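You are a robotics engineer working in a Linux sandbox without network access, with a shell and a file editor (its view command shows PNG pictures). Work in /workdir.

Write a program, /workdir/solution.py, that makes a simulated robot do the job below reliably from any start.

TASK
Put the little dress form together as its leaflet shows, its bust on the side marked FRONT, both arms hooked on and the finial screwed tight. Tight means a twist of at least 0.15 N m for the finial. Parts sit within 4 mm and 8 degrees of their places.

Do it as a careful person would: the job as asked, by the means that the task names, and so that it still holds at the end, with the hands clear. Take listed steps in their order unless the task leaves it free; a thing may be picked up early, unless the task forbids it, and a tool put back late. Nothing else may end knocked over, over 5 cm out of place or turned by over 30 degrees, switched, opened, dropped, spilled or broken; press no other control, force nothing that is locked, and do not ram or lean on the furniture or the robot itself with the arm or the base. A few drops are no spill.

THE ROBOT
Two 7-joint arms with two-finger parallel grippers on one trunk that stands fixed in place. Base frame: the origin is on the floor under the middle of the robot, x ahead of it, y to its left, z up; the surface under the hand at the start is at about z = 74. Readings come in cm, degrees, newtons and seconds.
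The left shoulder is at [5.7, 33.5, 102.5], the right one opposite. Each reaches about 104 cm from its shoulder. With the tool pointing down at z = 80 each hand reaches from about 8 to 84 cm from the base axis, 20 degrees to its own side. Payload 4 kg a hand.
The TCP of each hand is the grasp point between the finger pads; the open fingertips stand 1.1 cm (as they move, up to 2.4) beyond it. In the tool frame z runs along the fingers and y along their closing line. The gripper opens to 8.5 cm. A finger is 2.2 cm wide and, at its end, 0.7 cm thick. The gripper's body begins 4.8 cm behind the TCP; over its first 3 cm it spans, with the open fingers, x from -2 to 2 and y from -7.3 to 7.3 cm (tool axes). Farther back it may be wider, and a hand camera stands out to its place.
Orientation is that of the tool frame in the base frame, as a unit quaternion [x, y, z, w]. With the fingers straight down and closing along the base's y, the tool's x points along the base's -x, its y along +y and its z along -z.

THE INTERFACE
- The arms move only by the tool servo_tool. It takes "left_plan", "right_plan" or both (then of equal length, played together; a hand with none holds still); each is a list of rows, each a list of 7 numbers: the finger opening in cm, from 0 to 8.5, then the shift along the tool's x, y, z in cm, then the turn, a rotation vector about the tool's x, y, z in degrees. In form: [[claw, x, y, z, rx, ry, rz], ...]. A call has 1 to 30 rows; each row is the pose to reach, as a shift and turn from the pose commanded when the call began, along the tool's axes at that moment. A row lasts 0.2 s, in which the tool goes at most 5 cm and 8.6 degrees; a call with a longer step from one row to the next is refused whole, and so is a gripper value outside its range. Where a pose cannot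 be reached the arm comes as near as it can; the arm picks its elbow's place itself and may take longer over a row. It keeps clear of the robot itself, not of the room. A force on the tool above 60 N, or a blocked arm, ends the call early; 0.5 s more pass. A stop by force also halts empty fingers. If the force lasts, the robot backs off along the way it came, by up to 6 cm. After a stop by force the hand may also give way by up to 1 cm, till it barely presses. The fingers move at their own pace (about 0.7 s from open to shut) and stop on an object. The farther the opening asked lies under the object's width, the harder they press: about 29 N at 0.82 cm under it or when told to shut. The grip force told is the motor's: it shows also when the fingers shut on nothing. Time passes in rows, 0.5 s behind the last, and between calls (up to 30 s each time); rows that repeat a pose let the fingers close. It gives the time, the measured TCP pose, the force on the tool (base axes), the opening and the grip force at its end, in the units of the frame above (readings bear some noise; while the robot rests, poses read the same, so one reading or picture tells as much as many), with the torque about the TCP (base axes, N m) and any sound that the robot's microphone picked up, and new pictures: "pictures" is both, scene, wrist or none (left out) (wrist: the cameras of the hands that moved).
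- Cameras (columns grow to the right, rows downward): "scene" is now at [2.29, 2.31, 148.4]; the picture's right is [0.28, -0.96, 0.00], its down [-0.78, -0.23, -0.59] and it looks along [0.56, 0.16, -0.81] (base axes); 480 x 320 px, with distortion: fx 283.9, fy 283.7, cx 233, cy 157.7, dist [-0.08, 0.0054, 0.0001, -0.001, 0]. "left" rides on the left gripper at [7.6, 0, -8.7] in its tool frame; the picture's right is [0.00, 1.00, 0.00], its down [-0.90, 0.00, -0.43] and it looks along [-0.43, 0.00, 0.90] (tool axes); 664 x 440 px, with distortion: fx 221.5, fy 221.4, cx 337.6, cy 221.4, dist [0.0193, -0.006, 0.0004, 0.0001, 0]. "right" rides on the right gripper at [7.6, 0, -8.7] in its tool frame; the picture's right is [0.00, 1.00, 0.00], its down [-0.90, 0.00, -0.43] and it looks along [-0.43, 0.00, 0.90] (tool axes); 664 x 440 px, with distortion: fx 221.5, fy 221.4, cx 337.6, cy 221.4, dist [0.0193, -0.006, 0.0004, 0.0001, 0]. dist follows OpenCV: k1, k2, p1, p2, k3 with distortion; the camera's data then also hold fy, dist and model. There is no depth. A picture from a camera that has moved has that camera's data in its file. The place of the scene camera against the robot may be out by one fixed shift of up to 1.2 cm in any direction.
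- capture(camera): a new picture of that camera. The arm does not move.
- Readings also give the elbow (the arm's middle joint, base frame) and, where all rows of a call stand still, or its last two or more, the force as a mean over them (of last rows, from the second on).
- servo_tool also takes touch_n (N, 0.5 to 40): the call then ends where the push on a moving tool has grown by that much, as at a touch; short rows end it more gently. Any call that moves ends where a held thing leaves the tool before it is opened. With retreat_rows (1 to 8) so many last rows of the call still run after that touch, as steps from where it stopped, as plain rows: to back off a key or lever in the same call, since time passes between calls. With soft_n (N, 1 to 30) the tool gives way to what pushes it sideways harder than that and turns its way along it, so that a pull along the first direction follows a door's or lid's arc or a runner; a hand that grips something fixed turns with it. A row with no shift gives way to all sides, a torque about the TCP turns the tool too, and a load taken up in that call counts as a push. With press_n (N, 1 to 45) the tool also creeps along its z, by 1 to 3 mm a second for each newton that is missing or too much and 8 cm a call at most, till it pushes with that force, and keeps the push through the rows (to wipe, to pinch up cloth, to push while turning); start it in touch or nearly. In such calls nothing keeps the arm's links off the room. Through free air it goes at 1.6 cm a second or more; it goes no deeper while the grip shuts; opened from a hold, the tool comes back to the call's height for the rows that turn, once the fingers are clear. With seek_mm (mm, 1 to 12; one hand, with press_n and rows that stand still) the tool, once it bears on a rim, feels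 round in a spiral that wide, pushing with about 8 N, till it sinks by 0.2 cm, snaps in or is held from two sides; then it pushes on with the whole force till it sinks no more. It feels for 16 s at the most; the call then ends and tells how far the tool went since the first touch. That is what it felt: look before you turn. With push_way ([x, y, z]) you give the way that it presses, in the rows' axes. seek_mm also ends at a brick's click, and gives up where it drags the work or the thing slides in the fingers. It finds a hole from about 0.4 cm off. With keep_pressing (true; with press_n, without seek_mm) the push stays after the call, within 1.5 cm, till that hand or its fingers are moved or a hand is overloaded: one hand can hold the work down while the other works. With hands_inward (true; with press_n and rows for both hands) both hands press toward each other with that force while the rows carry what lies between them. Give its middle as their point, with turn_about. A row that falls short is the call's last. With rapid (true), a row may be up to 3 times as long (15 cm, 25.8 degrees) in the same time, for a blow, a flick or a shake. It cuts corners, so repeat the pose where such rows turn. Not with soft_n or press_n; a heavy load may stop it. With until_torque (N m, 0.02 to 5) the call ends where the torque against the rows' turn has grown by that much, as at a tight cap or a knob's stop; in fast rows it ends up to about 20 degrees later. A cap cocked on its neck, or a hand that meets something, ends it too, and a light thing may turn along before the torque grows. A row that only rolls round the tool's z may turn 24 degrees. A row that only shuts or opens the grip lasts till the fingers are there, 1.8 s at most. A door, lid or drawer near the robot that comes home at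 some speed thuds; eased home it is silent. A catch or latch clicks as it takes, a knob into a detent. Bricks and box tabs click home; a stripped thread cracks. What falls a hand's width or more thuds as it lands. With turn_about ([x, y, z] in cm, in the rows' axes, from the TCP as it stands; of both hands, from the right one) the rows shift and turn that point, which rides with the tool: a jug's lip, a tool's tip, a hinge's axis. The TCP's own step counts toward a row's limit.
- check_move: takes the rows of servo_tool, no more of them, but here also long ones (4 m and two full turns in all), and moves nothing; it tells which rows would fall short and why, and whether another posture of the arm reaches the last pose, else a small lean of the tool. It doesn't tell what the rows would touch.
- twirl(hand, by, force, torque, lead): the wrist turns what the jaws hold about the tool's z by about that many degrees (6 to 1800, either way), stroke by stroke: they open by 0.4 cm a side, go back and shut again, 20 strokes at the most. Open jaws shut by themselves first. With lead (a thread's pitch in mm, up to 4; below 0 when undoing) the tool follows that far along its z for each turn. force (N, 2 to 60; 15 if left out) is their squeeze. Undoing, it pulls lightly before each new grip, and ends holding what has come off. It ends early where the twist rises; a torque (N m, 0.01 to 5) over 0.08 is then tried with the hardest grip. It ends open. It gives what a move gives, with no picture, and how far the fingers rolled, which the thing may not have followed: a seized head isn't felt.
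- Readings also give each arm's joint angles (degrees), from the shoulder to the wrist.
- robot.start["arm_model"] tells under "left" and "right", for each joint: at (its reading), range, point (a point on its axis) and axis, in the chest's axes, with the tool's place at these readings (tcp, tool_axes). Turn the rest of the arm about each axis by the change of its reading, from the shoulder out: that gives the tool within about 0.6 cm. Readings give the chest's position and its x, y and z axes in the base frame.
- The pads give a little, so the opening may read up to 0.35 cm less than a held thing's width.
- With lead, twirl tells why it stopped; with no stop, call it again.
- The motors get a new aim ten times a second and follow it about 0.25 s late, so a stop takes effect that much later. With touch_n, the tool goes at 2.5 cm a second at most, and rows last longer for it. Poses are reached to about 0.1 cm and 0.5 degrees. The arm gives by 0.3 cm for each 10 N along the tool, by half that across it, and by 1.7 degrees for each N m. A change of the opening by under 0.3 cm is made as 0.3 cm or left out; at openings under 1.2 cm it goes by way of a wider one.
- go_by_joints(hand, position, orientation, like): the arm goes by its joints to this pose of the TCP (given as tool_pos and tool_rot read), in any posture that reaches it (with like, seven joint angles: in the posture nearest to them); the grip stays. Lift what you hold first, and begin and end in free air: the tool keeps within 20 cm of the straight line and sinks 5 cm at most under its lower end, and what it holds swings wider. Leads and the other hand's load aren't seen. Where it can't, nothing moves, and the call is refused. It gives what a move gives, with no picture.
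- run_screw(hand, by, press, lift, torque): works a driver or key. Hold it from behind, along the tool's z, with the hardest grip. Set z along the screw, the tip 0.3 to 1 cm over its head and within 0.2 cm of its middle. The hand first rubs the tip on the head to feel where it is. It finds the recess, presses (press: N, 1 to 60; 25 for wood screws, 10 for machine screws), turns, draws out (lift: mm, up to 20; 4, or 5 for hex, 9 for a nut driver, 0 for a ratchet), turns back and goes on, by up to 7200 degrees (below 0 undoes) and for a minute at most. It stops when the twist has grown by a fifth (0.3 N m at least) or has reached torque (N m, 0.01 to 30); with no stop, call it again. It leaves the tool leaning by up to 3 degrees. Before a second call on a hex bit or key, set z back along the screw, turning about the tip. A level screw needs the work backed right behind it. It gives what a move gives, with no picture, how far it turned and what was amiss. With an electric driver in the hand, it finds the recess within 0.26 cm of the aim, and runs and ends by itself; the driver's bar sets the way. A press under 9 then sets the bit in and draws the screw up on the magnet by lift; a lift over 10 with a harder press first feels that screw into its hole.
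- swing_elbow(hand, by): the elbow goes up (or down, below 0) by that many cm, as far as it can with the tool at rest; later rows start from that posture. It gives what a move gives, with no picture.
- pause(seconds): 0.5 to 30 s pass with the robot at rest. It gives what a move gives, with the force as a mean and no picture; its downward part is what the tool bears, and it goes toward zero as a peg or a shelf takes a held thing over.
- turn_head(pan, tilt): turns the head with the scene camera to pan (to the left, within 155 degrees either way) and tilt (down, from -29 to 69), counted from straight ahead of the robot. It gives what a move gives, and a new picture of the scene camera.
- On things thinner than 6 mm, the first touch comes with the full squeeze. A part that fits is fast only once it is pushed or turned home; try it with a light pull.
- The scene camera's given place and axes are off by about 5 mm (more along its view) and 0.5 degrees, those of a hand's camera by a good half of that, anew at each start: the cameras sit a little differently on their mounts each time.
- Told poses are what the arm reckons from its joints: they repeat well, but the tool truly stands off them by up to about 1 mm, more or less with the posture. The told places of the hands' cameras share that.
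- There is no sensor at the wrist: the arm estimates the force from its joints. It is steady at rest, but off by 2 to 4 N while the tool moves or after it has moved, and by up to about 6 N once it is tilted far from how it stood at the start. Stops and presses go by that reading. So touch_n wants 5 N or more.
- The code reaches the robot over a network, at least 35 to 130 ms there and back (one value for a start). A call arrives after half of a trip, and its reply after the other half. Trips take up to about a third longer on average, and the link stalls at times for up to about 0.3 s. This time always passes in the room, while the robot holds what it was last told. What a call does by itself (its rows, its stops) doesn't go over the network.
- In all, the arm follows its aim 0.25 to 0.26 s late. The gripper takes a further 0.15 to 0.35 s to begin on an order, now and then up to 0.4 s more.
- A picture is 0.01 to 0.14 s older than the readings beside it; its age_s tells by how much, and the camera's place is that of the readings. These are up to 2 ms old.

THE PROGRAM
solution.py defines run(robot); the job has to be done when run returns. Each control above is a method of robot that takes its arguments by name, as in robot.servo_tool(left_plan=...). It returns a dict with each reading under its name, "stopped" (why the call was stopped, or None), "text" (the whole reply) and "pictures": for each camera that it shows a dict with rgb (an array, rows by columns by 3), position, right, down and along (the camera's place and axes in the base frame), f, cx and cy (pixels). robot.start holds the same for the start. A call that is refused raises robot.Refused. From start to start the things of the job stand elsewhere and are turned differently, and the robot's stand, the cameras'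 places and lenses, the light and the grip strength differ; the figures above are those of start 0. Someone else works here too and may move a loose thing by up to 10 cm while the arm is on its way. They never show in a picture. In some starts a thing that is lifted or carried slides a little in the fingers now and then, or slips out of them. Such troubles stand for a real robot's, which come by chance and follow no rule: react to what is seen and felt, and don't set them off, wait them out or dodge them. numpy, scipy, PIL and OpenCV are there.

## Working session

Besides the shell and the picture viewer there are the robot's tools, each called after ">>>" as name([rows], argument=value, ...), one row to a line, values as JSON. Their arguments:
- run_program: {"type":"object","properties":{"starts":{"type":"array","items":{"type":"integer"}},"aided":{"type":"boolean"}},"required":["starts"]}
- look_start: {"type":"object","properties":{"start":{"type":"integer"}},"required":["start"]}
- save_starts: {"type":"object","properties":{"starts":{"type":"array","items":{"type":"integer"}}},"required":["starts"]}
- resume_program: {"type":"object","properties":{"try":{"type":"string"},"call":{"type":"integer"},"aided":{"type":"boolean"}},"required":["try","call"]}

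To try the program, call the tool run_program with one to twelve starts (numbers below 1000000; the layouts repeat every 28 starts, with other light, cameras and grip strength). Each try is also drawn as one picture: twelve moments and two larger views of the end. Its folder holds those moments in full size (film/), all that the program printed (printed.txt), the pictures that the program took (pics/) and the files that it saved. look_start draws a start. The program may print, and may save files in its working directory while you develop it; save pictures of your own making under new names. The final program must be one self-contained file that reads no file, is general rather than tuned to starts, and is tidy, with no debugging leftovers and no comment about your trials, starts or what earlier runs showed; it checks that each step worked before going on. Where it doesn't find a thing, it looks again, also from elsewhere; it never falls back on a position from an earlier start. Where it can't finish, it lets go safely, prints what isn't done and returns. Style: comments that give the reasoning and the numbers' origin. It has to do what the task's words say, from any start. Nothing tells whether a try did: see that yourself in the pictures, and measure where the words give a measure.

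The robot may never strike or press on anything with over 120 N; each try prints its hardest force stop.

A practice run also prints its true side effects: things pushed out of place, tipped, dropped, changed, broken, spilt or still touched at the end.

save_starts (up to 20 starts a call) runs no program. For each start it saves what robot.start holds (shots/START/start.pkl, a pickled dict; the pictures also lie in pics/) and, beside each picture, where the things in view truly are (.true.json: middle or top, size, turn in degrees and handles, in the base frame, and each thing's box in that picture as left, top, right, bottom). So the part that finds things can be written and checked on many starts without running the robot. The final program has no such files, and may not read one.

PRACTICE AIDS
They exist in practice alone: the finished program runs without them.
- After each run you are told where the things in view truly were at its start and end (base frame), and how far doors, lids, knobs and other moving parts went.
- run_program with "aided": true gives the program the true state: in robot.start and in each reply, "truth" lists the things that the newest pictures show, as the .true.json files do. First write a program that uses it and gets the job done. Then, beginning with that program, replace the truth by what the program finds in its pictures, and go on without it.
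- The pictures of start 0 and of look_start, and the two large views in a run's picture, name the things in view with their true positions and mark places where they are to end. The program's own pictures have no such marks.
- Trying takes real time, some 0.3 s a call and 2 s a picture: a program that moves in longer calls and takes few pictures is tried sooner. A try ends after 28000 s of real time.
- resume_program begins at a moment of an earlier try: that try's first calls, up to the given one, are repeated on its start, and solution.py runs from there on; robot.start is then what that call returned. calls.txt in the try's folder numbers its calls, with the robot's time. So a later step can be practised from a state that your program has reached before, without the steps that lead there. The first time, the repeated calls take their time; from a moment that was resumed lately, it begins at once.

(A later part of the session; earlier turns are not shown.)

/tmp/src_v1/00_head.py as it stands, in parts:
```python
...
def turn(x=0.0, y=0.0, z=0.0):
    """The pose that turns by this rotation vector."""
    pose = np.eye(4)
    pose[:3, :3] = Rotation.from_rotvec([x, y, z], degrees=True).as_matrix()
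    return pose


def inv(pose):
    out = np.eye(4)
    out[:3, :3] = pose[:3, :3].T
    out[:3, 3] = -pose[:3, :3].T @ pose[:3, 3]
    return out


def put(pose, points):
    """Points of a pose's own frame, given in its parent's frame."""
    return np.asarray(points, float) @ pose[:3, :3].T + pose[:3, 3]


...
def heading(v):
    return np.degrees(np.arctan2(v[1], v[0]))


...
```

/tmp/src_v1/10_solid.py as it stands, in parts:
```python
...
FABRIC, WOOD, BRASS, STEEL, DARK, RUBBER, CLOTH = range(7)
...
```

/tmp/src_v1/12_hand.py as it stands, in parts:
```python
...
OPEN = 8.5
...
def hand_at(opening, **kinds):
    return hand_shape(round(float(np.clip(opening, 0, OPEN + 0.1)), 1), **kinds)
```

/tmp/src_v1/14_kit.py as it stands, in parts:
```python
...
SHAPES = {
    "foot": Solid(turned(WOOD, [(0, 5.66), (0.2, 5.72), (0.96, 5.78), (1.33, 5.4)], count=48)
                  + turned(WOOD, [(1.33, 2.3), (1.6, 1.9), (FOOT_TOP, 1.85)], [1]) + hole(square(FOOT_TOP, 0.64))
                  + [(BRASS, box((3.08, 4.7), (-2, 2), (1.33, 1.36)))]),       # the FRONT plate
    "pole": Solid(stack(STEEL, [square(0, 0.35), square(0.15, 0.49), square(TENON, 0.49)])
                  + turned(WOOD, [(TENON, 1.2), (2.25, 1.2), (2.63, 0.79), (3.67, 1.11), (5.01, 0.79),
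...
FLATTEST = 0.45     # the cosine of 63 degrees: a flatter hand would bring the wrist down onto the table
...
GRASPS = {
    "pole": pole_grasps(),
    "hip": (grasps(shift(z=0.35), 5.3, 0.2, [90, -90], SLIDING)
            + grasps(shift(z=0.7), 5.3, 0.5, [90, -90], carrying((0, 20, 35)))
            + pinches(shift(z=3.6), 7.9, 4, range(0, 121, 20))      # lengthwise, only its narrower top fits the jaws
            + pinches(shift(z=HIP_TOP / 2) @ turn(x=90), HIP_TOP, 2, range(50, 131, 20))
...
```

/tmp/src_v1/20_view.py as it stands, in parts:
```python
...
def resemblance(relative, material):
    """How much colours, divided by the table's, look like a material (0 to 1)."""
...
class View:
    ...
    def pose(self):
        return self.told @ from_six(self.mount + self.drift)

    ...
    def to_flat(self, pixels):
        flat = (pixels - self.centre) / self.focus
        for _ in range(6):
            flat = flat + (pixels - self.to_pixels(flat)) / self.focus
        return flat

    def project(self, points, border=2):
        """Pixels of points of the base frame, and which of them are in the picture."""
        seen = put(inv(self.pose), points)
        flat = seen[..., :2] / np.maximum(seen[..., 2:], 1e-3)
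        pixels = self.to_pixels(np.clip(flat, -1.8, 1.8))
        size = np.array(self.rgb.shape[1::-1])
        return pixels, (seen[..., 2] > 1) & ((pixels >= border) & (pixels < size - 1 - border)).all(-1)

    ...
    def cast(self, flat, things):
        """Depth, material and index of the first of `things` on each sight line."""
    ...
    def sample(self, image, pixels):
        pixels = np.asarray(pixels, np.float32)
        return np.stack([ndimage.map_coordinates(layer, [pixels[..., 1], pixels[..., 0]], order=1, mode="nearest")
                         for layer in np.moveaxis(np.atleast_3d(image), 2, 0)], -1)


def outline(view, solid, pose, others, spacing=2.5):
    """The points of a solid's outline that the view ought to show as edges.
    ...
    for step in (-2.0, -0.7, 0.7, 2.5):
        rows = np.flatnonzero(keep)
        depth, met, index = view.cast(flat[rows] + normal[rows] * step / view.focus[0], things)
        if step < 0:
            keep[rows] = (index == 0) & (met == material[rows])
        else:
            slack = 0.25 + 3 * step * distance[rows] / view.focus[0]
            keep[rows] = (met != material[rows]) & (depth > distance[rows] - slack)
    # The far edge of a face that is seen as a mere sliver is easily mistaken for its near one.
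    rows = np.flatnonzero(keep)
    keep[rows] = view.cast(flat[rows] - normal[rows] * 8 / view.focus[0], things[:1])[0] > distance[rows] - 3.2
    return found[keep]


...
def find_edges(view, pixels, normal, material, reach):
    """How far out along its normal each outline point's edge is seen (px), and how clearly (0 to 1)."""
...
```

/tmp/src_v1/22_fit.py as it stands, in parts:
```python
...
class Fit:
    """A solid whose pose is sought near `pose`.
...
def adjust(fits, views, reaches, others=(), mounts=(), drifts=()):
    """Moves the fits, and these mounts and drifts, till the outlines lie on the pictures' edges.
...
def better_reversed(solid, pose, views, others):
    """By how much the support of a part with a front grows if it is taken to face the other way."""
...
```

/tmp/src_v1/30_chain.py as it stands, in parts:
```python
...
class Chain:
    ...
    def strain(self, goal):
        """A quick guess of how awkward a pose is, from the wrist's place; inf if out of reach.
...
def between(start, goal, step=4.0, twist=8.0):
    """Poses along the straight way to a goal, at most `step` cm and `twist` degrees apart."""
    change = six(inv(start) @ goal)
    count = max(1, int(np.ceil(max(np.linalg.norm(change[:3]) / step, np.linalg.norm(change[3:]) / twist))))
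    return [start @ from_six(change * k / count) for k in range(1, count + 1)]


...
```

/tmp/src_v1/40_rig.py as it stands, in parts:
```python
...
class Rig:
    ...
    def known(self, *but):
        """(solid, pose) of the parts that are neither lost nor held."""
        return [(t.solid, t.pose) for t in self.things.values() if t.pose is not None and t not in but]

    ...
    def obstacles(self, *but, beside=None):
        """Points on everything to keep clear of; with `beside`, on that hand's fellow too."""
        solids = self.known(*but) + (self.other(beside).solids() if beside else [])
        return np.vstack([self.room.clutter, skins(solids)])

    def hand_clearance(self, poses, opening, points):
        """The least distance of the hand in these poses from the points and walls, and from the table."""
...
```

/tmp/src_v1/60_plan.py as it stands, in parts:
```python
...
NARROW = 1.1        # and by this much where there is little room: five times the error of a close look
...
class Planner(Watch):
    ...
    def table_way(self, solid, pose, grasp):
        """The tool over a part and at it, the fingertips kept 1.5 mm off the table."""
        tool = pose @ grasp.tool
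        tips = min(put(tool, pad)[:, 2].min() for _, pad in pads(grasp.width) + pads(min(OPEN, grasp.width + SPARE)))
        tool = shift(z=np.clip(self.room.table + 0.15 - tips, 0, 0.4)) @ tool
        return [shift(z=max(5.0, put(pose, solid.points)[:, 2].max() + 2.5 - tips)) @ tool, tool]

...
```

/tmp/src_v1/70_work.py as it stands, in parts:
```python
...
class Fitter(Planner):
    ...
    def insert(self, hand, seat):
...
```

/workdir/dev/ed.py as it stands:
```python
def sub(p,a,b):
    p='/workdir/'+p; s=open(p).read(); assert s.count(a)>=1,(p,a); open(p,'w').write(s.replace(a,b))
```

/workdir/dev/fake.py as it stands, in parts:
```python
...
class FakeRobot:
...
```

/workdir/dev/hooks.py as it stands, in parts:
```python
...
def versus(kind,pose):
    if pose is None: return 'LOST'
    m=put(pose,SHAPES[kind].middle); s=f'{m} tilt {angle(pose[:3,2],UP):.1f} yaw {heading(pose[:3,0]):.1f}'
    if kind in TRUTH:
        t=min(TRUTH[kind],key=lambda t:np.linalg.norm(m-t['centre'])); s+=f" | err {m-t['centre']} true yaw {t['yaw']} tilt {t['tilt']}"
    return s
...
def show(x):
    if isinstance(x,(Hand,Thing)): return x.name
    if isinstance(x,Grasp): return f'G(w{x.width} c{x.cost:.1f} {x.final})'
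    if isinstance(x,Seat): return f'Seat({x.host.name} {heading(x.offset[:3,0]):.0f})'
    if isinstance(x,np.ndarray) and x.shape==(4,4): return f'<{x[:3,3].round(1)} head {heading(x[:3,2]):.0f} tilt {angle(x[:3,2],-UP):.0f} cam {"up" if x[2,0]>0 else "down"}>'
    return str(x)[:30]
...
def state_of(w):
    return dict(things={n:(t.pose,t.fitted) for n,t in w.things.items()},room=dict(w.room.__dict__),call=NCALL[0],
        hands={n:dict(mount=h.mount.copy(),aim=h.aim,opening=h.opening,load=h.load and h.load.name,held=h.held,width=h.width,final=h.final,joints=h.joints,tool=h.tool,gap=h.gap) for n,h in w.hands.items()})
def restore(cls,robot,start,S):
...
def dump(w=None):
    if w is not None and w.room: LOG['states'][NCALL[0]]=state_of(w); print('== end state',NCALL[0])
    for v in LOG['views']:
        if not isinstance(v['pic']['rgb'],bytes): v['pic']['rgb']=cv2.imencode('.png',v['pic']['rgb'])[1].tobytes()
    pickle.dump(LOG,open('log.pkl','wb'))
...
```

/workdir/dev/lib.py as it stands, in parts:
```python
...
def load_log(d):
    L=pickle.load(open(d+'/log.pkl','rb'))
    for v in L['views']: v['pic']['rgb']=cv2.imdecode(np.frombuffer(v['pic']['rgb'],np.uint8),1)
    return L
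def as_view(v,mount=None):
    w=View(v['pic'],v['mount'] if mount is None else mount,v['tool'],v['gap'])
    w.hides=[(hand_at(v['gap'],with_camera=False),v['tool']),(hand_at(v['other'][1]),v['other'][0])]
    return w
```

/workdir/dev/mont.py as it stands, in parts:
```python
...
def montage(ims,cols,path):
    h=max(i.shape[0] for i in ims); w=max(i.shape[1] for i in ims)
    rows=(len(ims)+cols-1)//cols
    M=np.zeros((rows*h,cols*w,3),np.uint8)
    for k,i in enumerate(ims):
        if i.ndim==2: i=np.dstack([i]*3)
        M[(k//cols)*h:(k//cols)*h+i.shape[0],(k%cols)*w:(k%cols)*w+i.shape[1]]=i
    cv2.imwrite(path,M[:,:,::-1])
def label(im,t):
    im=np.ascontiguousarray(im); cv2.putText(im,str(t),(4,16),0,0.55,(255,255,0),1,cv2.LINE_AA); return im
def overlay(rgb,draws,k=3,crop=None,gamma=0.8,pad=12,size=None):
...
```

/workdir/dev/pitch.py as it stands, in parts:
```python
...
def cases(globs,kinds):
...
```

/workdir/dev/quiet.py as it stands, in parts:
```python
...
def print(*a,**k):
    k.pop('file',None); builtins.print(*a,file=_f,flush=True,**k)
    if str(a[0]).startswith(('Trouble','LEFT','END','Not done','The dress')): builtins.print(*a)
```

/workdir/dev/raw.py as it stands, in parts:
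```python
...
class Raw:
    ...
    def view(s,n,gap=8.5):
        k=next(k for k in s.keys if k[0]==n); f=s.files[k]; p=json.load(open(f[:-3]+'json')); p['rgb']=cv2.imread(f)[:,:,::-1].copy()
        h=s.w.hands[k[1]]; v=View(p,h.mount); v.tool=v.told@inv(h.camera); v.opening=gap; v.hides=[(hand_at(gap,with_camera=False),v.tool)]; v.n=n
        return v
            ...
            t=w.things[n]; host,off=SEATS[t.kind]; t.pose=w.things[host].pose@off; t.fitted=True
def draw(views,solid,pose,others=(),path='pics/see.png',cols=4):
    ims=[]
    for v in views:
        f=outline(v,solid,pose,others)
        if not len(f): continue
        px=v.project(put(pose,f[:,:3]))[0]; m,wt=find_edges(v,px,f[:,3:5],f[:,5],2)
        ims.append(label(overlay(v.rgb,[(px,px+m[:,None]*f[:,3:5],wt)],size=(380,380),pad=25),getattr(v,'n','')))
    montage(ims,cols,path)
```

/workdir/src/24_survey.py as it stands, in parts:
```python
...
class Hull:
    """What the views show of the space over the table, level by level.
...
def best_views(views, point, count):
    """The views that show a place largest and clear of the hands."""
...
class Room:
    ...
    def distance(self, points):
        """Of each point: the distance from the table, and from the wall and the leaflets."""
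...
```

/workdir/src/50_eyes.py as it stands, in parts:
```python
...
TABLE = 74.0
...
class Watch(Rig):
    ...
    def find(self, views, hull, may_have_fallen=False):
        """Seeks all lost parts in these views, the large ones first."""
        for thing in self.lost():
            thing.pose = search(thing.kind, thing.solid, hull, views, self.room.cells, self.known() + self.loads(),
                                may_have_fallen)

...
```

```bash
cd /workdir && cat > /tmp/a.py <<'P'
exec(open('dev/raw.py').read())
L=load_log('runs/035_start206'); S=L['states'][211]; start=L['start']
w=restore(Fitter,FakeRobot(start),start,S); b=w.things['bust']
p=[v for v in L['views'] if v['known']['bust'] is not None][0]['known']['bust'] if 0 else None
vs=[as_view(v) for v in L['views'] if v['call']<=211]
screens=[(t.solid,t.pose) for t in w.things.values() if t.fitted]
t0=time.time(); hull=Hull(vs,TABLE,screens); print('hull',time.time()-t0)
import cProfile,pstats
pr=cProfile.Profile(); pr.enable(); w.find(vs,hull,True); pr.disable(); pstats.Stats(pr).sort_stats('cumtime').print_stats(8)
print(versus('bust',b.pose)); pickle.dump((start,state_of(w)),open('/tmp/s206b.pkl','wb'))
pts=w.obstacles(b); h=w.hands['right']
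for i,g in enumerate(GRASPS['bust']):
    tool=b.pose@g.tool
    if tool[2,2]<-FLATTEST:
        over,at=w.table_way(b.solid,b.pose,g); P=between(over,at,1.5); sh=hand_at(g.width+NARROW)
        print(i,show(g),show(tool),'self %.2f h %.2f'%w.hand_clearance(P,g.width+NARROW,put(b.pose,b.solid.skin)),'wall %.2f'%min(w.room.distance(put(q,sh.points))[1].min() for q in P),'pts %.2f'%min(sh.distance(put(inv(q),pts)).min() for q in P),'over %.2f'%w.hand_clearance([over],OPEN,pts)[0],'strain %.1f'%h.chain.strain(tool))
P
python3 /tmp/a.py | cut -c1-200
```

```text
hull 7.106867551803589
         4405705 function calls (4398361 primitive calls) in 58.814 seconds

   Ordered by: cumulative time
   List reduced from 271 to 8 due to restriction <8>

   ncalls  tottime  percall  cumtime  percall filename:lineno(function)
        1    0.000    0.000   58.851   58.851 src/50_eyes.py:69(find)
        1    0.003    0.003   58.851   58.851 src/24_survey.py:125(search)
     4200    0.341    0.000   34.651    0.008 {built-in method builtins.sum}
        4    0.080    0.020   31.214    7.804 src/24_survey.py:42(matches)
     1530    0.332    0.000   30.633    0.020 src/24_survey.py:73(<genexpr>)
     1410   30.041    0.021   30.041    0.021 {filter2D}
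       59    0.164    0.003   26.808    0.454 src/22_fit.py:52(adjust)
      816    0.065    0.000   26.239    0.032 src/22_fit.py:27(edge_rows)


[ 77.01 -30.01  77.15] tilt 89.4 yaw 30.4
5 G(w2.65 c1.2 True) <[ 79.5 -35.1  78.5] head 102 tilt 54 cam up> self -0.47 h 1.50 wall -0.47 pts 2.38 over 3.10 strain inf
11 G(w2.65 c1.2 True) <[ 79.2 -35.3  78.3] head 93 tilt 60 cam up> self 0.07 h 0.94 wall 0.45 pts 2.66 over 3.00 strain inf
125 G(w2.65 c1.2 True) <[ 80.5 -34.5  78.4] head 148 tilt 58 cam up> self -7.21 h 1.12 wall -7.21 pts 5.00 over -2.79 strain inf
131 G(w2.65 c1.2 True) <[ 80.2 -34.7  78.5] head 138 tilt 52 cam up> self -5.62 h 1.67 wall -5.62 pts 4.42 over -1.62 strain inf
135 G(w2.65 c0.3 True) <[ 80.  -34.9  78.1] head 124 tilt 62 cam up> self -5.00 h 1.96 wall -5.00 pts 4.04 over -1.35 strain inf
136 G(w2.65 c0.6 True) <[ 80.  -34.9  78.1] head 124 tilt 62 cam down> self -5.00 h 0.02 wall -5.00 pts 4.04 over -1.35 strain inf
137 G(w2.65 c1.2 True) <[ 80.  -34.8  78.6] head 126 tilt 50 cam up> self -3.81 h 2.22 wall -3.81 pts 4.10 over -0.59 strain inf
141 G(w2.65 c0.3 True) <[ 79.8 -35.   78.1] head 116 tilt 62 cam up> self -3.41 h 1.75 wall -3.41 pts 3.28 over 0.17 strain inf
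142 G(w2.65 c0.6 True) <[ 79.8 -35.   78.1] head 116 tilt 62 cam down> self -3.41 h -0.07 wall -3.41 pts 3.28 over 0.17 strain inf
143 G(w2.65 c1.2 True) <[ 79.7 -35.   78.6] head 113 tilt 50 cam up> self -1.75 h 2.03 wall -1.75 pts 3.11 over 1.02 strain inf
144 G(w2.65 c3.0 True) <[ 79.1 -34.8  78.8] head 85 tilt 38 cam up> self 0.01 h 1.61 wall 0.01 pts 2.57 over 3.86 strain inf
145 G(w2.65 c3.0 True) <[ 79.1 -34.8  78.8] head 85 tilt 38 cam down> self 0.01 h 1.61 wall 0.01 pts 2.57 over 3.86 strain inf
146 G(w2.65 c3.0 True) <[ 78.7 -34.4  79. ] head 53 tilt 27 cam up> self 0.15 h 1.84 wall 0.15 pts 2.45 over 4.14 strain 0.0
147 G(w2.65 c3.0 True) <[ 78.7 -34.4  79. ] head 53 tilt 27 cam down> self 0.15 h 1.84 wall 0.15 pts 2.45 over 4.14 strain 0.0
152 G(w2.65 c4.0 False) <[ 78.4 -33.9  79. ] head 8 tilt 27 cam down> self 0.12 h 1.82 wall 0.34 pts 2.00 over 4.52 strain 0.0
153 G(w2.65 c4.0 False) <[ 78.4 -33.9  79. ] head 8 tilt 27 cam up> self 0.12 h 1.82 wall 0.34 pts 2.00 over 4.52 strain 0.0
156 G(w6.85 c2.0 False) <[ 75.4 -28.5  78.3] head 53 tilt 27 cam up> self 0.07 h 1.12 wall 1.68 pts -0.06 over 5.00 strain 0.0
157 G(w6.85 c2.0 False) <[ 75.4 -28.5  78.3] head 53 tilt 27 cam down> self 0.07 h 1.12 wall 1.68 pts -0.06 over 5.00 strain 0.0
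158 G(w6.85 c2.0 False) <[ 75.2 -28.2  78.3] head 8 tilt 27 cam down> self 0.08 h 1.10 wall 1.91 pts 0.08 over 5.00 strain 0.0
159 G(w6.85 c2.0 False) <[ 75.2 -28.2  78.3] head 8 tilt 27 cam up> self 0.08 h 1.10 wall 1.91 pts 0.08 over 5.00 strain 0.0
160 G(w6.85 c2.0 False) <[ 75.1 -27.9  78.2] head -23 tilt 39 cam down> self 0.04 h 0.85 wall 2.13 pts 0.21 over 3.00 strain 0.0
161 G(w6.85 c2.0 False) <[ 75.1 -27.9  78.2] head -23 tilt 39 cam up> self 0.04 h 0.85 wall 2.13 pts 0.21 over 5.00 strain 0.0
162 G(w6.85 c2.0 False) <[ 75.1 -27.6  78. ] head -39 tilt 55 cam down> self 0.03 h 0.65 wall 1.85 pts -0.31 over 1.78 strain 0.0
163 G(w6.85 c2.0 False) <[ 75.1 -27.6  78. ] head -39 tilt 55 cam up> self 0.03 h 0.65 wall 1.85 pts 0.34 over 2.54 strain 0.0
```

```bash
cd /workdir && cat > /tmp/a.py <<'P'
exec(open('dev/raw.py').read())
R=Raw(A[0]); w=R.w
for t in w.things.values(): print(t.name,versus(t.kind,t.pose))
b=w.things['bust']; vs=[R.view(k[0]) for k in R.keys if k[0]>0 and k[0]<44]
print('reversed',better_reversed(b.solid,b.pose,vs,w.known(b)),[round(better_reversed(b.solid,b.pose,[v],w.known(b)),3) for v in vs])
print([k for k in R.keys])
P
(python3 /tmp/a.py 033_start200 > /tmp/o1 2>&1 & python3 /tmp/a.py 033_start209 > /tmp/o2 2>&1; wait); cat /tmp/o1 /tmp/o2 | cut -c1-1500
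```

```text
foot [68.48 -5.16 75.33] tilt 0.0 yaw 179.8
bust [ 60.65 -35.46  78.05] tilt 0.0 yaw -63.2
hip [81.14  9.13 76.29] tilt 0.0 yaw 44.2
waist [57.81  3.94 75.25] tilt 0.0 yaw 9.3
pole [57.36 16.8  75.19] tilt 94.7 yaw 168.5
arm 1 [ 54.6  -15.65  74.8 ] tilt 88.1 yaw -128.5
arm 2 [ 68.   -19.    74.83] tilt 87.9 yaw -77.3
finial [ 78.06 -25.23  75.42] tilt 0.0 yaw 0.0
cap [56.89 -6.43 74.48] tilt 0.0 yaw -0.0
reversed 0.015307192283497528 [np.float64(0.0), np.float64(0.0), np.float64(0.011), np.float64(0.0), np.float64(-0.024), np.float64(0.156), np.float64(-0.007), np.float64(0.005)]
[(0, 'left'), (0, 'right'), (5, 'left'), (9, 'left'), (13, 'left'), (16, 'left'), (24, 'right'), (28, 'right'), (32, 'right'), (35, 'right'), (45, 'left'), (52, 'left'), (64, 'left'), (65, 'right'), (68, 'left'), (69, 'right'), (74, 'left'), (75, 'right'), (77, 'left'), (78, 'right'), (80, 'left'), (81, 'right'), (90, 'left'), (91, 'right'), (101, 'left'), (108, 'left'), (119, 'left'), (125, 'right'), (132, 'right'), (141, 'right'), (142, 'left'), (145, 'right'), (146, 'left'), (148, 'right'), (149, 'left'), (151, 'right'), (152, 'left'), (162, 'right'), (163, 'left'), (171, 'left'), (182, 'left'), (185, 'left'), (188, 'left'), (191, 'left'), (199, 'right'), (202, 'right'), (206, 'right'), (209, 'right'), (217, 'left'), (223, 'left'), (232, 'left'), (233, 'right'), (235, 'left'), (236, 'right'), (245, 'left'), (246, 'right'), (254, 'right'), (260, 'right'), (273, 'right'), (274, 'left'), (285, 'right'), (291, 'right'), (297, 'right'), (302, 'right'), (303, 'left'), (305, 'right'), (306, 'left'), (315, 'right'), (316, 'left'), (323, 'right'), (330, 'right'), (337, 'right'), (338, 'left'), (347, 'left'), (348, 'right'), (357, 'left'), (358, 'right'), (361, 'left'), (362, 'right'), (368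, 'left'), (369, 'right'), (379, 'right'), (385, 'right'), (396, 'right'), (404, 'left'), (410, 'left'), (418, 'left'), (419, 'right'), (427, 'right'), (428, 'left'), (439, 'right'), (440, 'left'), (442, 'right'), (443, 'left'), (449, 'right'), (450, 'left'), (459, 'right'), (465, 'right'), (476, 
foot [68.53 -9.9  75.36] tilt 0.0 yaw -179.8
bust [ 77.06 -24.04  77.99] tilt 0.0 yaw -21.4
hip [79.01  2.58 76.33] tilt 0.0 yaw 35.6
waist [63.68  5.76 75.36] tilt 0.0 yaw -8.4
pole [47.83 13.31 75.42] tilt 94.7 yaw 168.4
arm 1 [ 61.86 -34.56  74.78] tilt 88.0 yaw -77.9
arm 2 [ 65.68 -24.68  74.78] tilt 88.1 yaw -107.5
finial [ 71.81 -33.55  75.4 ] tilt 0.0 yaw -0.0
cap [ 57.74 -13.84  74.49] tilt 0.0 yaw -0.0
reversed 0.023419991035410148 [np.float64(0.0), np.float64(0.065), np.float64(0.061), np.float64(0.0), np.float64(-0.018), np.float64(0.038), np.float64(-0.003), np.float64(0.0)]
[(0, 'left'), (0, 'right'), (5, 'left'), (9, 'left'), (13, 'left'), (16, 'left'), (27, 'right'), (31, 'right'), (35, 'right'), (38, 'right'), (48, 'left'), (55, 'left'), (67, 'left'), (68, 'right'), (70, 'left'), (71, 'right'), (80, 'left'), (81, 'right'), (91, 'left'), (98, 'left'), (109, 'left'), (118, 'right'), (125, 'right'), (134, 'right'), (135, 'left'), (138, 'right'), (139, 'left'), (149, 'right'), (150, 'left'), (159, 'left'), (169, 'left'), (173, 'left'), (176, 'left'), (179, 'left'), (187, 'right'), (190, 'right'), (194, 'right'), (199, 'right'), (207, 'left'), (213, 'left'), (223, 'left'), (232, 'right'), (238, 'right'), (248, 'right'), (249, 'left'), (251, 'right'), (252, 'left'), (254, 'right'), (255, 'left'), (264, 'right'), (265, 'left'), (276, 'right'), (282, 'right'), (292, 'right'), (297, 'right'), (304, 'right'), (314, 'right'), (315, 'left'), (325, 'right'), (331, 'right'),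 (337, 'right'), (347, 'right'), (348, 'left'), (351, 'right'), (352, 'left'), (354, 'right'), (355, 'left'), (363, 'right'), (364, 'left'), (372, 'right'), (378, 'right'), (385, 'right'), (386, 'left'), (395, 'left'), (396, 'right'), (406, 'left'), (407, 'right'), (409, 'left'), (410, 'right'), (417, 'left'), (418, 'right'), (431, 'left'), (438, 'left'), (448, 'left'), (449, 'right'), (458, 'right'), (459, 'left'), (469, 'right'), (470, 'left'), (472, 'right'), (473, 'left'), (480, 'right'), (481, 'left'), (489, 'right'), (495, 'right'), (505, 'right'), (506, 'left'), (508, 'right'), (
```

```bash
cd /workdir && cat > dev/front.py <<'P'
# margins of the front test at each stage (negative = true way round wins)
exec(open('dev/raw.py').read())
def right_way(pose,v):
    t=v['truth']['bust'][0]; d=(heading(pose[:3,0])-(t['yaw']-90)+180)%360-180
    return (pose if abs(d)<90 else pose@turn(z=180)), abs(d)>90
for d in sorted(x for g in A[0].split(',') for x in glob.glob('runs/'+g)):
    f=f'/tmp/front_{d[5:]}.pkl'
    if not os.path.exists(f):
        L=pickle.load(open(d+'/log.pkl','rb')); k0=min(L['states']); S=L['states'][k0]; V=L['views']; cases=[]
        mounts={n:h['mount'] for n,h in S['hands'].items()}
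        sv=[dict(v,mount=mounts[v['hand']]) for v in V if v['call']<=k0]
        known=lambda K:[(n.split()[0],p) for n,p in K.items() if p is not None and n!='bust']
        tv=next(v for v in sv if 'bust' in v['truth'])
        cases.append(('survey',*right_way(S['things']['bust'][0],tv),sv,known({n:t[0] for n,t in S['things'].items()})))
        fits=[x for x in L['fits'] if x['name']=='bust']
        ih=[x for x in fits if x['what']=='in hand']
        if ih:
            first=ih[0]; rc=[x for x in fits if x['what']=='recheck' and x['view']<first['view']][-1]
            for nm,x,n in (('close',rc,1),('held',first,1),*[('form',x,2) for x in fits if x['what']=='load'][:1]):
                vs=V[x['view']-n+1:x['view']+1]; cases.append((nm,*right_way(x['pose'],vs[-1]),vs,known(vs[-1]['known'])))
        pickle.dump(cases,open(f,'wb'))
    out=[]
    for nm,pose,wrong,vs,kn in pickle.load(open(f,'rb')):
        for v in vs: v['pic']['rgb']=cv2.imdecode(np.frombuffer(v['pic']['rgb'],np.uint8),1)
        vs=[as_view(v) for v in vs]; kn=[(SHAPES[k],p) for k,p in kn]
        if len(A)>1: exec(open(A[1]).read())
        out.append(f"{nm} {better_reversed(SHAPES['bust'],pose,vs,kn):.3f}{'*' if wrong else ''}")
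    print(d[5:],*out,flush=True)
P
(timeout 570 python3 dev/front.py "028*,029_start2*,029_start3*" > /tmp/o1 2>&1 & timeout 570 python3 dev/front.py "029_start4*,029_start5*,030*" > /tmp/o2 2>&1; wait); cat /tmp/o1 /tmp/o2
```

```text
028_start39 survey -0.110 close 0.015 held 0.005 form -0.084
028_start40 survey -0.082 close 0.012 held 0.010 form -0.086
028_start41 survey -0.011 close 0.025 held 0.005 form -0.091
028_start42 survey -0.040 close -0.007 held 0.006 form -0.054
028_start43 survey -0.129 close -0.028 held -0.043 form -0.015
028_start45 survey -0.051 close -0.143 held -0.090 form -0.057
028_start46 survey -0.112 close -0.188 held -0.222 form -0.051
028_start47 survey -0.074 close -0.151 held -0.142 form -0.109
028_start48 survey -0.024 close 0.046 held 0.003 form -0.100
028_start50 survey -0.009 close 0.002 held -0.012 form -0.027
028_start51 survey -0.092 close -0.183 held -0.150 form -0.063
028_start52 survey -0.095 close 0.061 held 0.026 form -0.012
029_start28 survey -0.109 close -0.209 held -0.163 form -0.028
029_start29 survey -0.097 close -0.055 held -0.007 form -0.044
029_start30 survey -0.098 close -0.179 held -0.164 form -0.101
029_start31 survey -0.091 close 0.024 held 0.013 form -0.047
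029_start32 survey -0.004 close -0.002 held -0.002 form -0.069
029_start43 survey -0.127 close -0.008 held -0.018 form -0.020
029_start44 survey -0.050 close -0.086 held -0.042 form -0.038
029_start46 survey -0.101 close -0.089 held -0.047 form 0.006
029_start49 survey -0.051 close -0.009 held -0.020 form -0.101
029_start53 survey -0.035 close 0.016 held 0.005 form -0.059
029_start54 survey -0.092
029_start55 survey -0.033 close -0.100 held -0.050 form -0.058
030_start100 survey -0.042 close -0.090 held -0.054 form -0.028
030_start109 survey -0.058 close 0.008 held -0.007 form -0.102
030_start33 survey -0.025 close 0.025 held -0.004 form -0.087
030_start34 survey -0.066 close -0.017 held -0.014 form -0.066
030_start35 survey -0.087 close -0.223 held -0.154 form -0.099
030_start36 survey -0.099 close -0.079 held -0.062 form -0.102
030_start37 survey -0.057 close 0.009 held 0.005 form -0.082
030_start38 survey -0.013 close 0.013 held -0.006 form -0.048
030_start48 survey -0.026 close 0.049 held 0.005 form -0.027
030_start54 survey -0.081 close 0.007 held 0.009 form -0.085
030_start76 survey -0.038 close 0.054 held 0.003 form 0.006
030_start82 survey -0.087 close 0.064 held 0.025 form -0.071
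```

```bash
cd /workdir && cat > /tmp/a.py <<'P'
exec(open('dev/raw.py').read())
ims=[]; solid=SHAPES['bust']
for run,which in (('029_start32','survey'),('030_start76','form'),('029_start46','form'),('030_start82','close'),('028_start52','close'),('030_start35','close')):
    for nm,pose,wrong,vs,kn in pickle.load(open(f'/tmp/front_{run}.pkl','rb')):
        if nm!=which: continue
        for v in vs: v['pic']['rgb']=cv2.imdecode(np.frombuffer(v['pic']['rgb'],np.uint8),1)
        vs=[as_view(v) for v in vs]; kn=[(SHAPES[k],p) for k,p in kn]
        if nm=='survey': vs=best_views(vs,put(pose,solid.middle),5)
        for v in vs:
            f=outline(v,solid,pose,kn)
            if not len(f): continue
            px=v.project(put(pose,f[:,:3]))[0]; m,wt=find_edges(v,px,f[:,3:5],f[:,5],2)
            ims.append(label(overlay(v.rgb,[(px,px+m[:,None]*f[:,3:5],wt)],size=(380,380),pad=12),run+nm))
montage(ims,4,'pics/see.png')
P
python3 /tmp/a.py
```

```text
(no output)
```

View /workdir/pics/see.png

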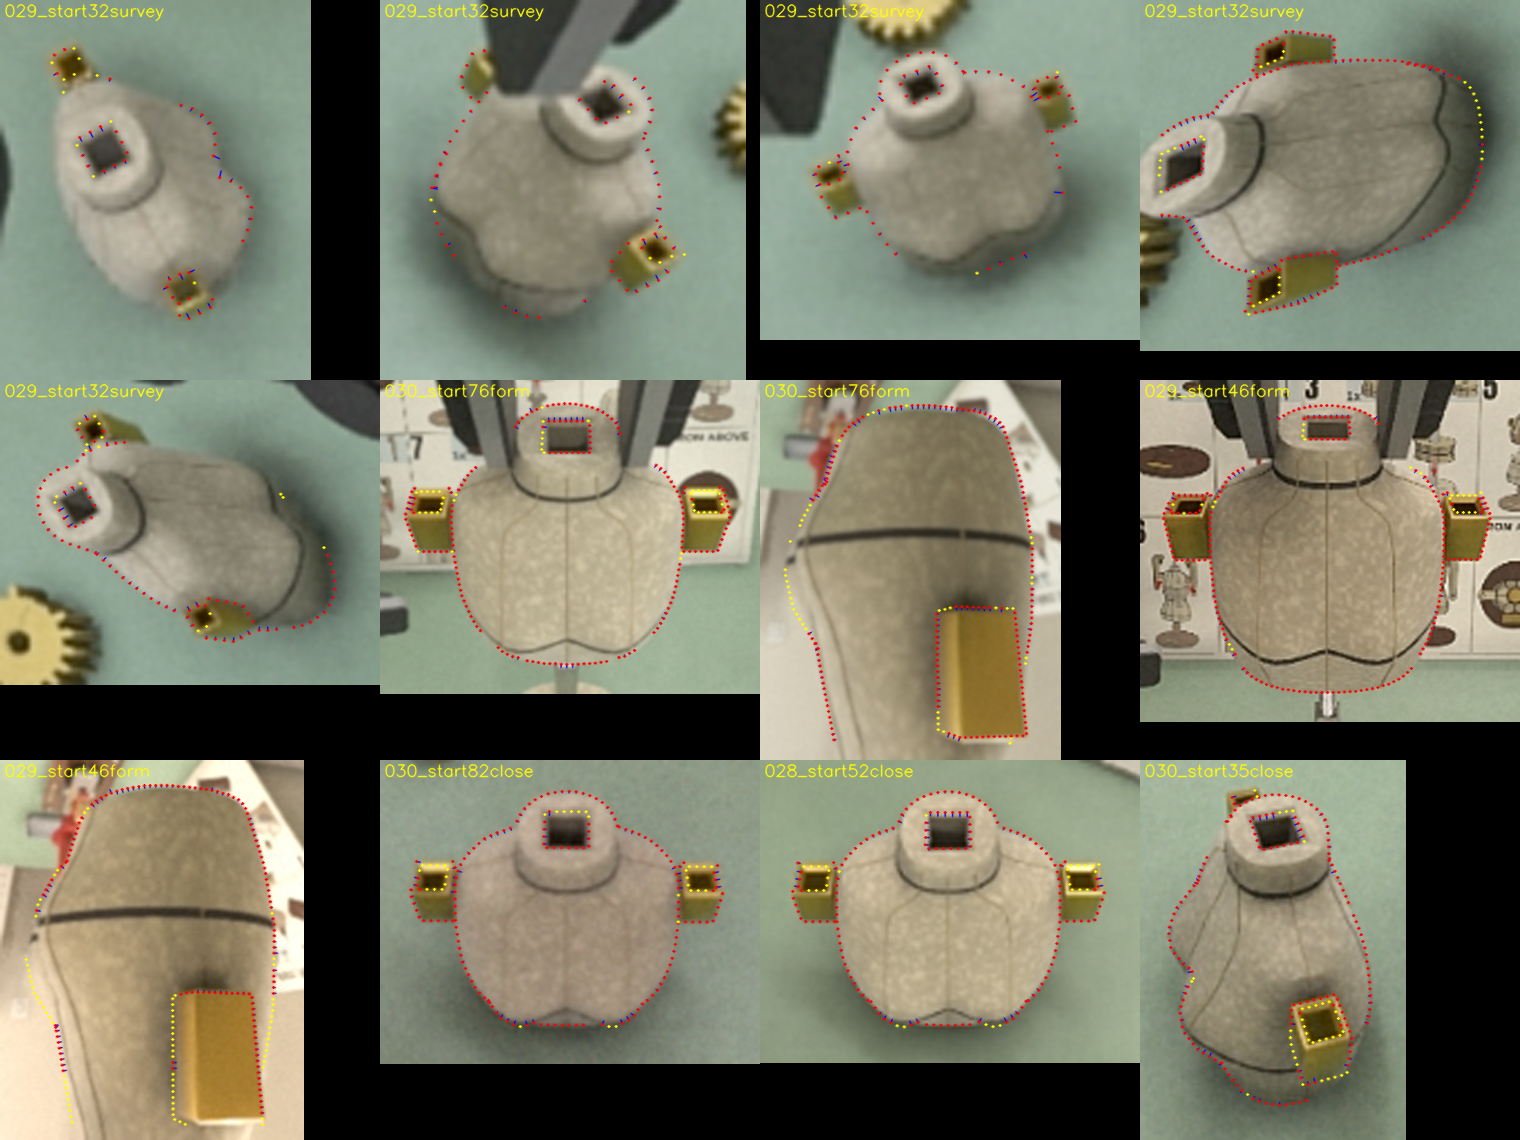

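```bash
cd /workdir && python3 - <<'P'
import sys; sys.path.insert(0,'dev')
from ed import sub
sub('src/20_view.py','''    # The far edge of a face that is seen as a mere sliver is easily mistaken for its near one.
    rows = np.flatnonzero(keep)
''','''    # If a section's top is seen as a mere sliver, its far edge is easily mistaken for its near one.
    rows = np.flatnonzero(keep & (found[:, 2] > solid.points[:, 2].max() - 0.05))
''')
P
cat > /tmp/carve.py <<'P'
def against(solid,pose,other,views,others):
    skin=solid.skin; marks=np.zeros(len(skin),bool); flipped=put(turn(z=180),skin)
    for m in set(solid.materials):
        marks|=(solid.distance(skin,material=m)<0.01)&(solid.distance(flipped,material=m)>0.2)
    pts=put(pose,skin[marks]); tot=[]
    for v in views:
        px,ins=v.project(pts); px=px[ins]; flat=v.to_flat(px)
        d,m,i=v.cast(flat,[(solid,pose),*others,*v.hides]); d2,m2,_=v.cast(flat,[(solid,other),*others])
        m2=np.where(m2<0,CLOTH,m2); k=(i==0)&(m!=m2)
        tot.append(resemblance(v.sample(v.rgb,px[k])[:,None]/v.cloth,m2[k]).sum()/marks.sum() if k.any() else 0)
    return sum(tot)
_br=globals().get('_br') or better_reversed
def better_reversed(solid,pose,views,others):
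    e=_br(solid,pose,views,others); r=[]
    for spin in (0,180):
        f=Fit(solid,pose@turn(z=spin),pose,(0.3,0.3,0.1,1,1,2)); adjust([f],views,(4,3,2),others); p=f.pose@turn(z=spin)
        r.append(against(solid,p,p@turn(z=180),views,others)-against(solid,p@turn(z=180),p,views,others))
    out.append(f'| [{r[0]:.2f} {r[1]:.2f}]'); return e
P
(timeout 570 python3 dev/front.py "028*,029_start2*,029_start3*" /tmp/carve.py > /tmp/o1 2>&1 & timeout 570 python3 dev/front.py "029_start4*,029_start5*,030*" /tmp/carve.py > /tmp/o2 2>&1; wait); cat /tmp/o1 /tmp/o2
```

```text
028_start39 | [-3.71 -3.58] survey -0.170 | [0.00 0.00] close 0.000 | [0.00 0.00] held 0.000 | [0.00 0.00] form -0.070
028_start40 | [-1.95 -1.87] survey -0.137 | [0.08 0.08] close 0.006 | [0.03 0.03] held 0.003 | [0.02 0.01] form -0.101
028_start41 | [-1.19 -1.18] survey -0.068 | [0.00 0.00] close -0.001 | [0.00 0.00] held 0.000 | [0.00 0.00] form -0.080
028_start42 | [-0.96 -0.93] survey -0.056 | [0.00 0.00] close 0.000 | [0.00 0.00] held 0.000 | [-0.04 -0.06] form -0.057
028_start43 | [-3.83 -3.71] survey -0.156 | [-0.07 -0.07] close -0.049 | [0.04 0.05] held -0.045 | [0.03 0.03] form -0.019
028_start45 | [-1.80 -1.59] survey -0.078 | [-0.81 -0.80] close -0.221 | [-0.49 -0.49] held -0.114 | [-0.48 -0.48] form -0.075
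028_start46 | [-2.91 -2.65] survey -0.127 | [-0.71 -0.66] close -0.184 | [-0.60 -0.49] held -0.177 | [-0.45 -0.50] form -0.061
028_start47 | [-2.52 -2.33] survey -0.140 | [-0.46 -0.42] close -0.174 | [-0.20 -0.16] held -0.131 | [-0.26 -0.21] form -0.092
028_start48 | [-1.47 -1.36] survey -0.060 | [0.09 0.10] close 0.044 | [0.00 0.00] held -0.005 | [-0.00 -0.00] form -0.091
028_start50 | [-1.32 -1.35] survey -0.046 | [0.07 0.07] close -0.006 | [0.09 0.09] held -0.016 | [0.05 0.06] form -0.022
028_start51 | [-2.02 -1.88] survey -0.125 | [-0.32 -0.28] close -0.186 | [-0.16 -0.12] held -0.150 | [-0.00 -0.00] form -0.063
028_start52 | [-2.59 -2.35] survey -0.140 | [0.03 0.04] close 0.050 | [0.00 0.00] held -0.011 | [-0.04 -0.04] form -0.019
029_start28 | [-2.54 -2.27] survey -0.130 | [-0.74 -0.71] close -0.186 | [-0.69 -0.67] held -0.158 | [0.00 0.00] form -0.040
029_start29 | [-3.10 -2.86] survey -0.143 | [-0.25 -0.24] close -0.053 | [-0.01 -0.01] held 0.015 | [-0.00 -0.00] form -0.048
029_start30 | [-2.62 -2.42] survey -0.157 | [-0.34 -0.33] close -0.176 | [-0.16 -0.20] held -0.172 | [-0.10 -0.10] form -0.092
029_start31 | [-3.07 -2.91] survey -0.182 | [0.03 0.03] close 0.018 | [0.03 0.03] held 0.008 | [0.02 0.02] form -0.043
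029_start32 | [-0.87 -0.88] survey -0.039 | [0.00 0.00] close 0.000 | [0.00 0.00] held 0.000 | [0.00 0.00] form -0.071
029_start43 | [-3.81 -3.69] survey -0.148 | [-0.01 -0.04] close -0.027 | [0.06 0.07] held -0.022 | [0.03 0.04] form -0.031
029_start44 | [-1.24 -1.10] survey -0.057 | [-0.43 -0.43] close -0.069 | [-0.32 -0.32] held -0.037 | [0.01 0.01] form -0.046
029_start46 | [-2.88 -2.64] survey -0.127 | [-0.46 -0.46] close -0.088 | [-0.31 -0.31] held -0.038 | [-0.04 -0.04] form 0.016
029_start49 | [-1.64 -1.61] survey -0.050 | [0.01 0.01] close -0.012 | [0.02 0.01] held -0.020 | [0.03 0.03] form -0.101
029_start53 | [-2.24 -2.02] survey -0.072 | [0.00 0.00] close 0.000 | [0.00 0.00] held 0.000 | [0.00 0.00] form -0.069
029_start54 | [-1.40 -1.37] survey -0.109
029_start55 | [-1.06 -1.03] survey -0.043 | [-0.48 -0.48] close -0.087 | [-0.33 -0.33] held -0.039 | [0.00 0.00] form -0.058
030_start100 | [-1.13 -1.05] survey -0.041 | [-0.49 -0.48] close -0.086 | [-0.33 -0.33] held -0.042 | [0.00 0.00] form -0.022
030_start109 | [-2.20 -1.95] survey -0.080 | [0.00 0.00] close -0.002 | [0.00 0.00] held 0.000 | [-0.00 -0.00] form -0.084
030_start33 | [-1.13 -1.11] survey -0.054 | [0.00 0.00] close 0.000 | [0.00 0.00] held 0.000 | [0.00 0.00] form -0.088
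030_start34 | [-1.53 -1.44] survey -0.102 | [0.01 0.01] close -0.025 | [0.01 0.01] held -0.014 | [-0.01 -0.01] form -0.083
030_start35 | [-2.30 -2.06] survey -0.150 | [-0.36 -0.29] close -0.185 | [-0.16 -0.15] held -0.148 | [-0.01 -0.01] form -0.072
030_start36 | [-2.50 -2.32] survey -0.149 | [-0.35 -0.35] close -0.071 | [-0.26 -0.27] held -0.053 | [-0.00 -0.00] form -0.103
030_start37 | [-2.08 -1.91] survey -0.104 | [0.03 0.03] close 0.007 | [0.01 0.01] held -0.001 | [0.02 0.02] form -0.077
030_start38 | [-0.36 -0.34] survey -0.024 | [0.17 0.16] close 0.011 | [0.09 0.09] held -0.012 | [0.08 0.08] form -0.045
030_start48 | [-1.46 -1.35] survey -0.063 | [0.12 0.12] close 0.052 | [0.00 0.00] held -0.001 | [-0.00 -0.00] form -0.030
030_start54 | [-1.34 -1.30] survey -0.111 | [0.00 0.00] close 0.000 | [0.00 0.00] held 0.000 | [-0.00 -0.00] form -0.073
030_start76 | [-1.91 -1.83] survey -0.081 | [0.13 0.15] close 0.045 | [0.00 0.00] held -0.009 | [-0.00 -0.00] form -0.002
030_start82 | [-0.55 -0.51] survey -0.095 | [0.01 0.01] close 0.059 | [0.00 0.00] held 0.004 | [0.00 0.00] form -0.084
```

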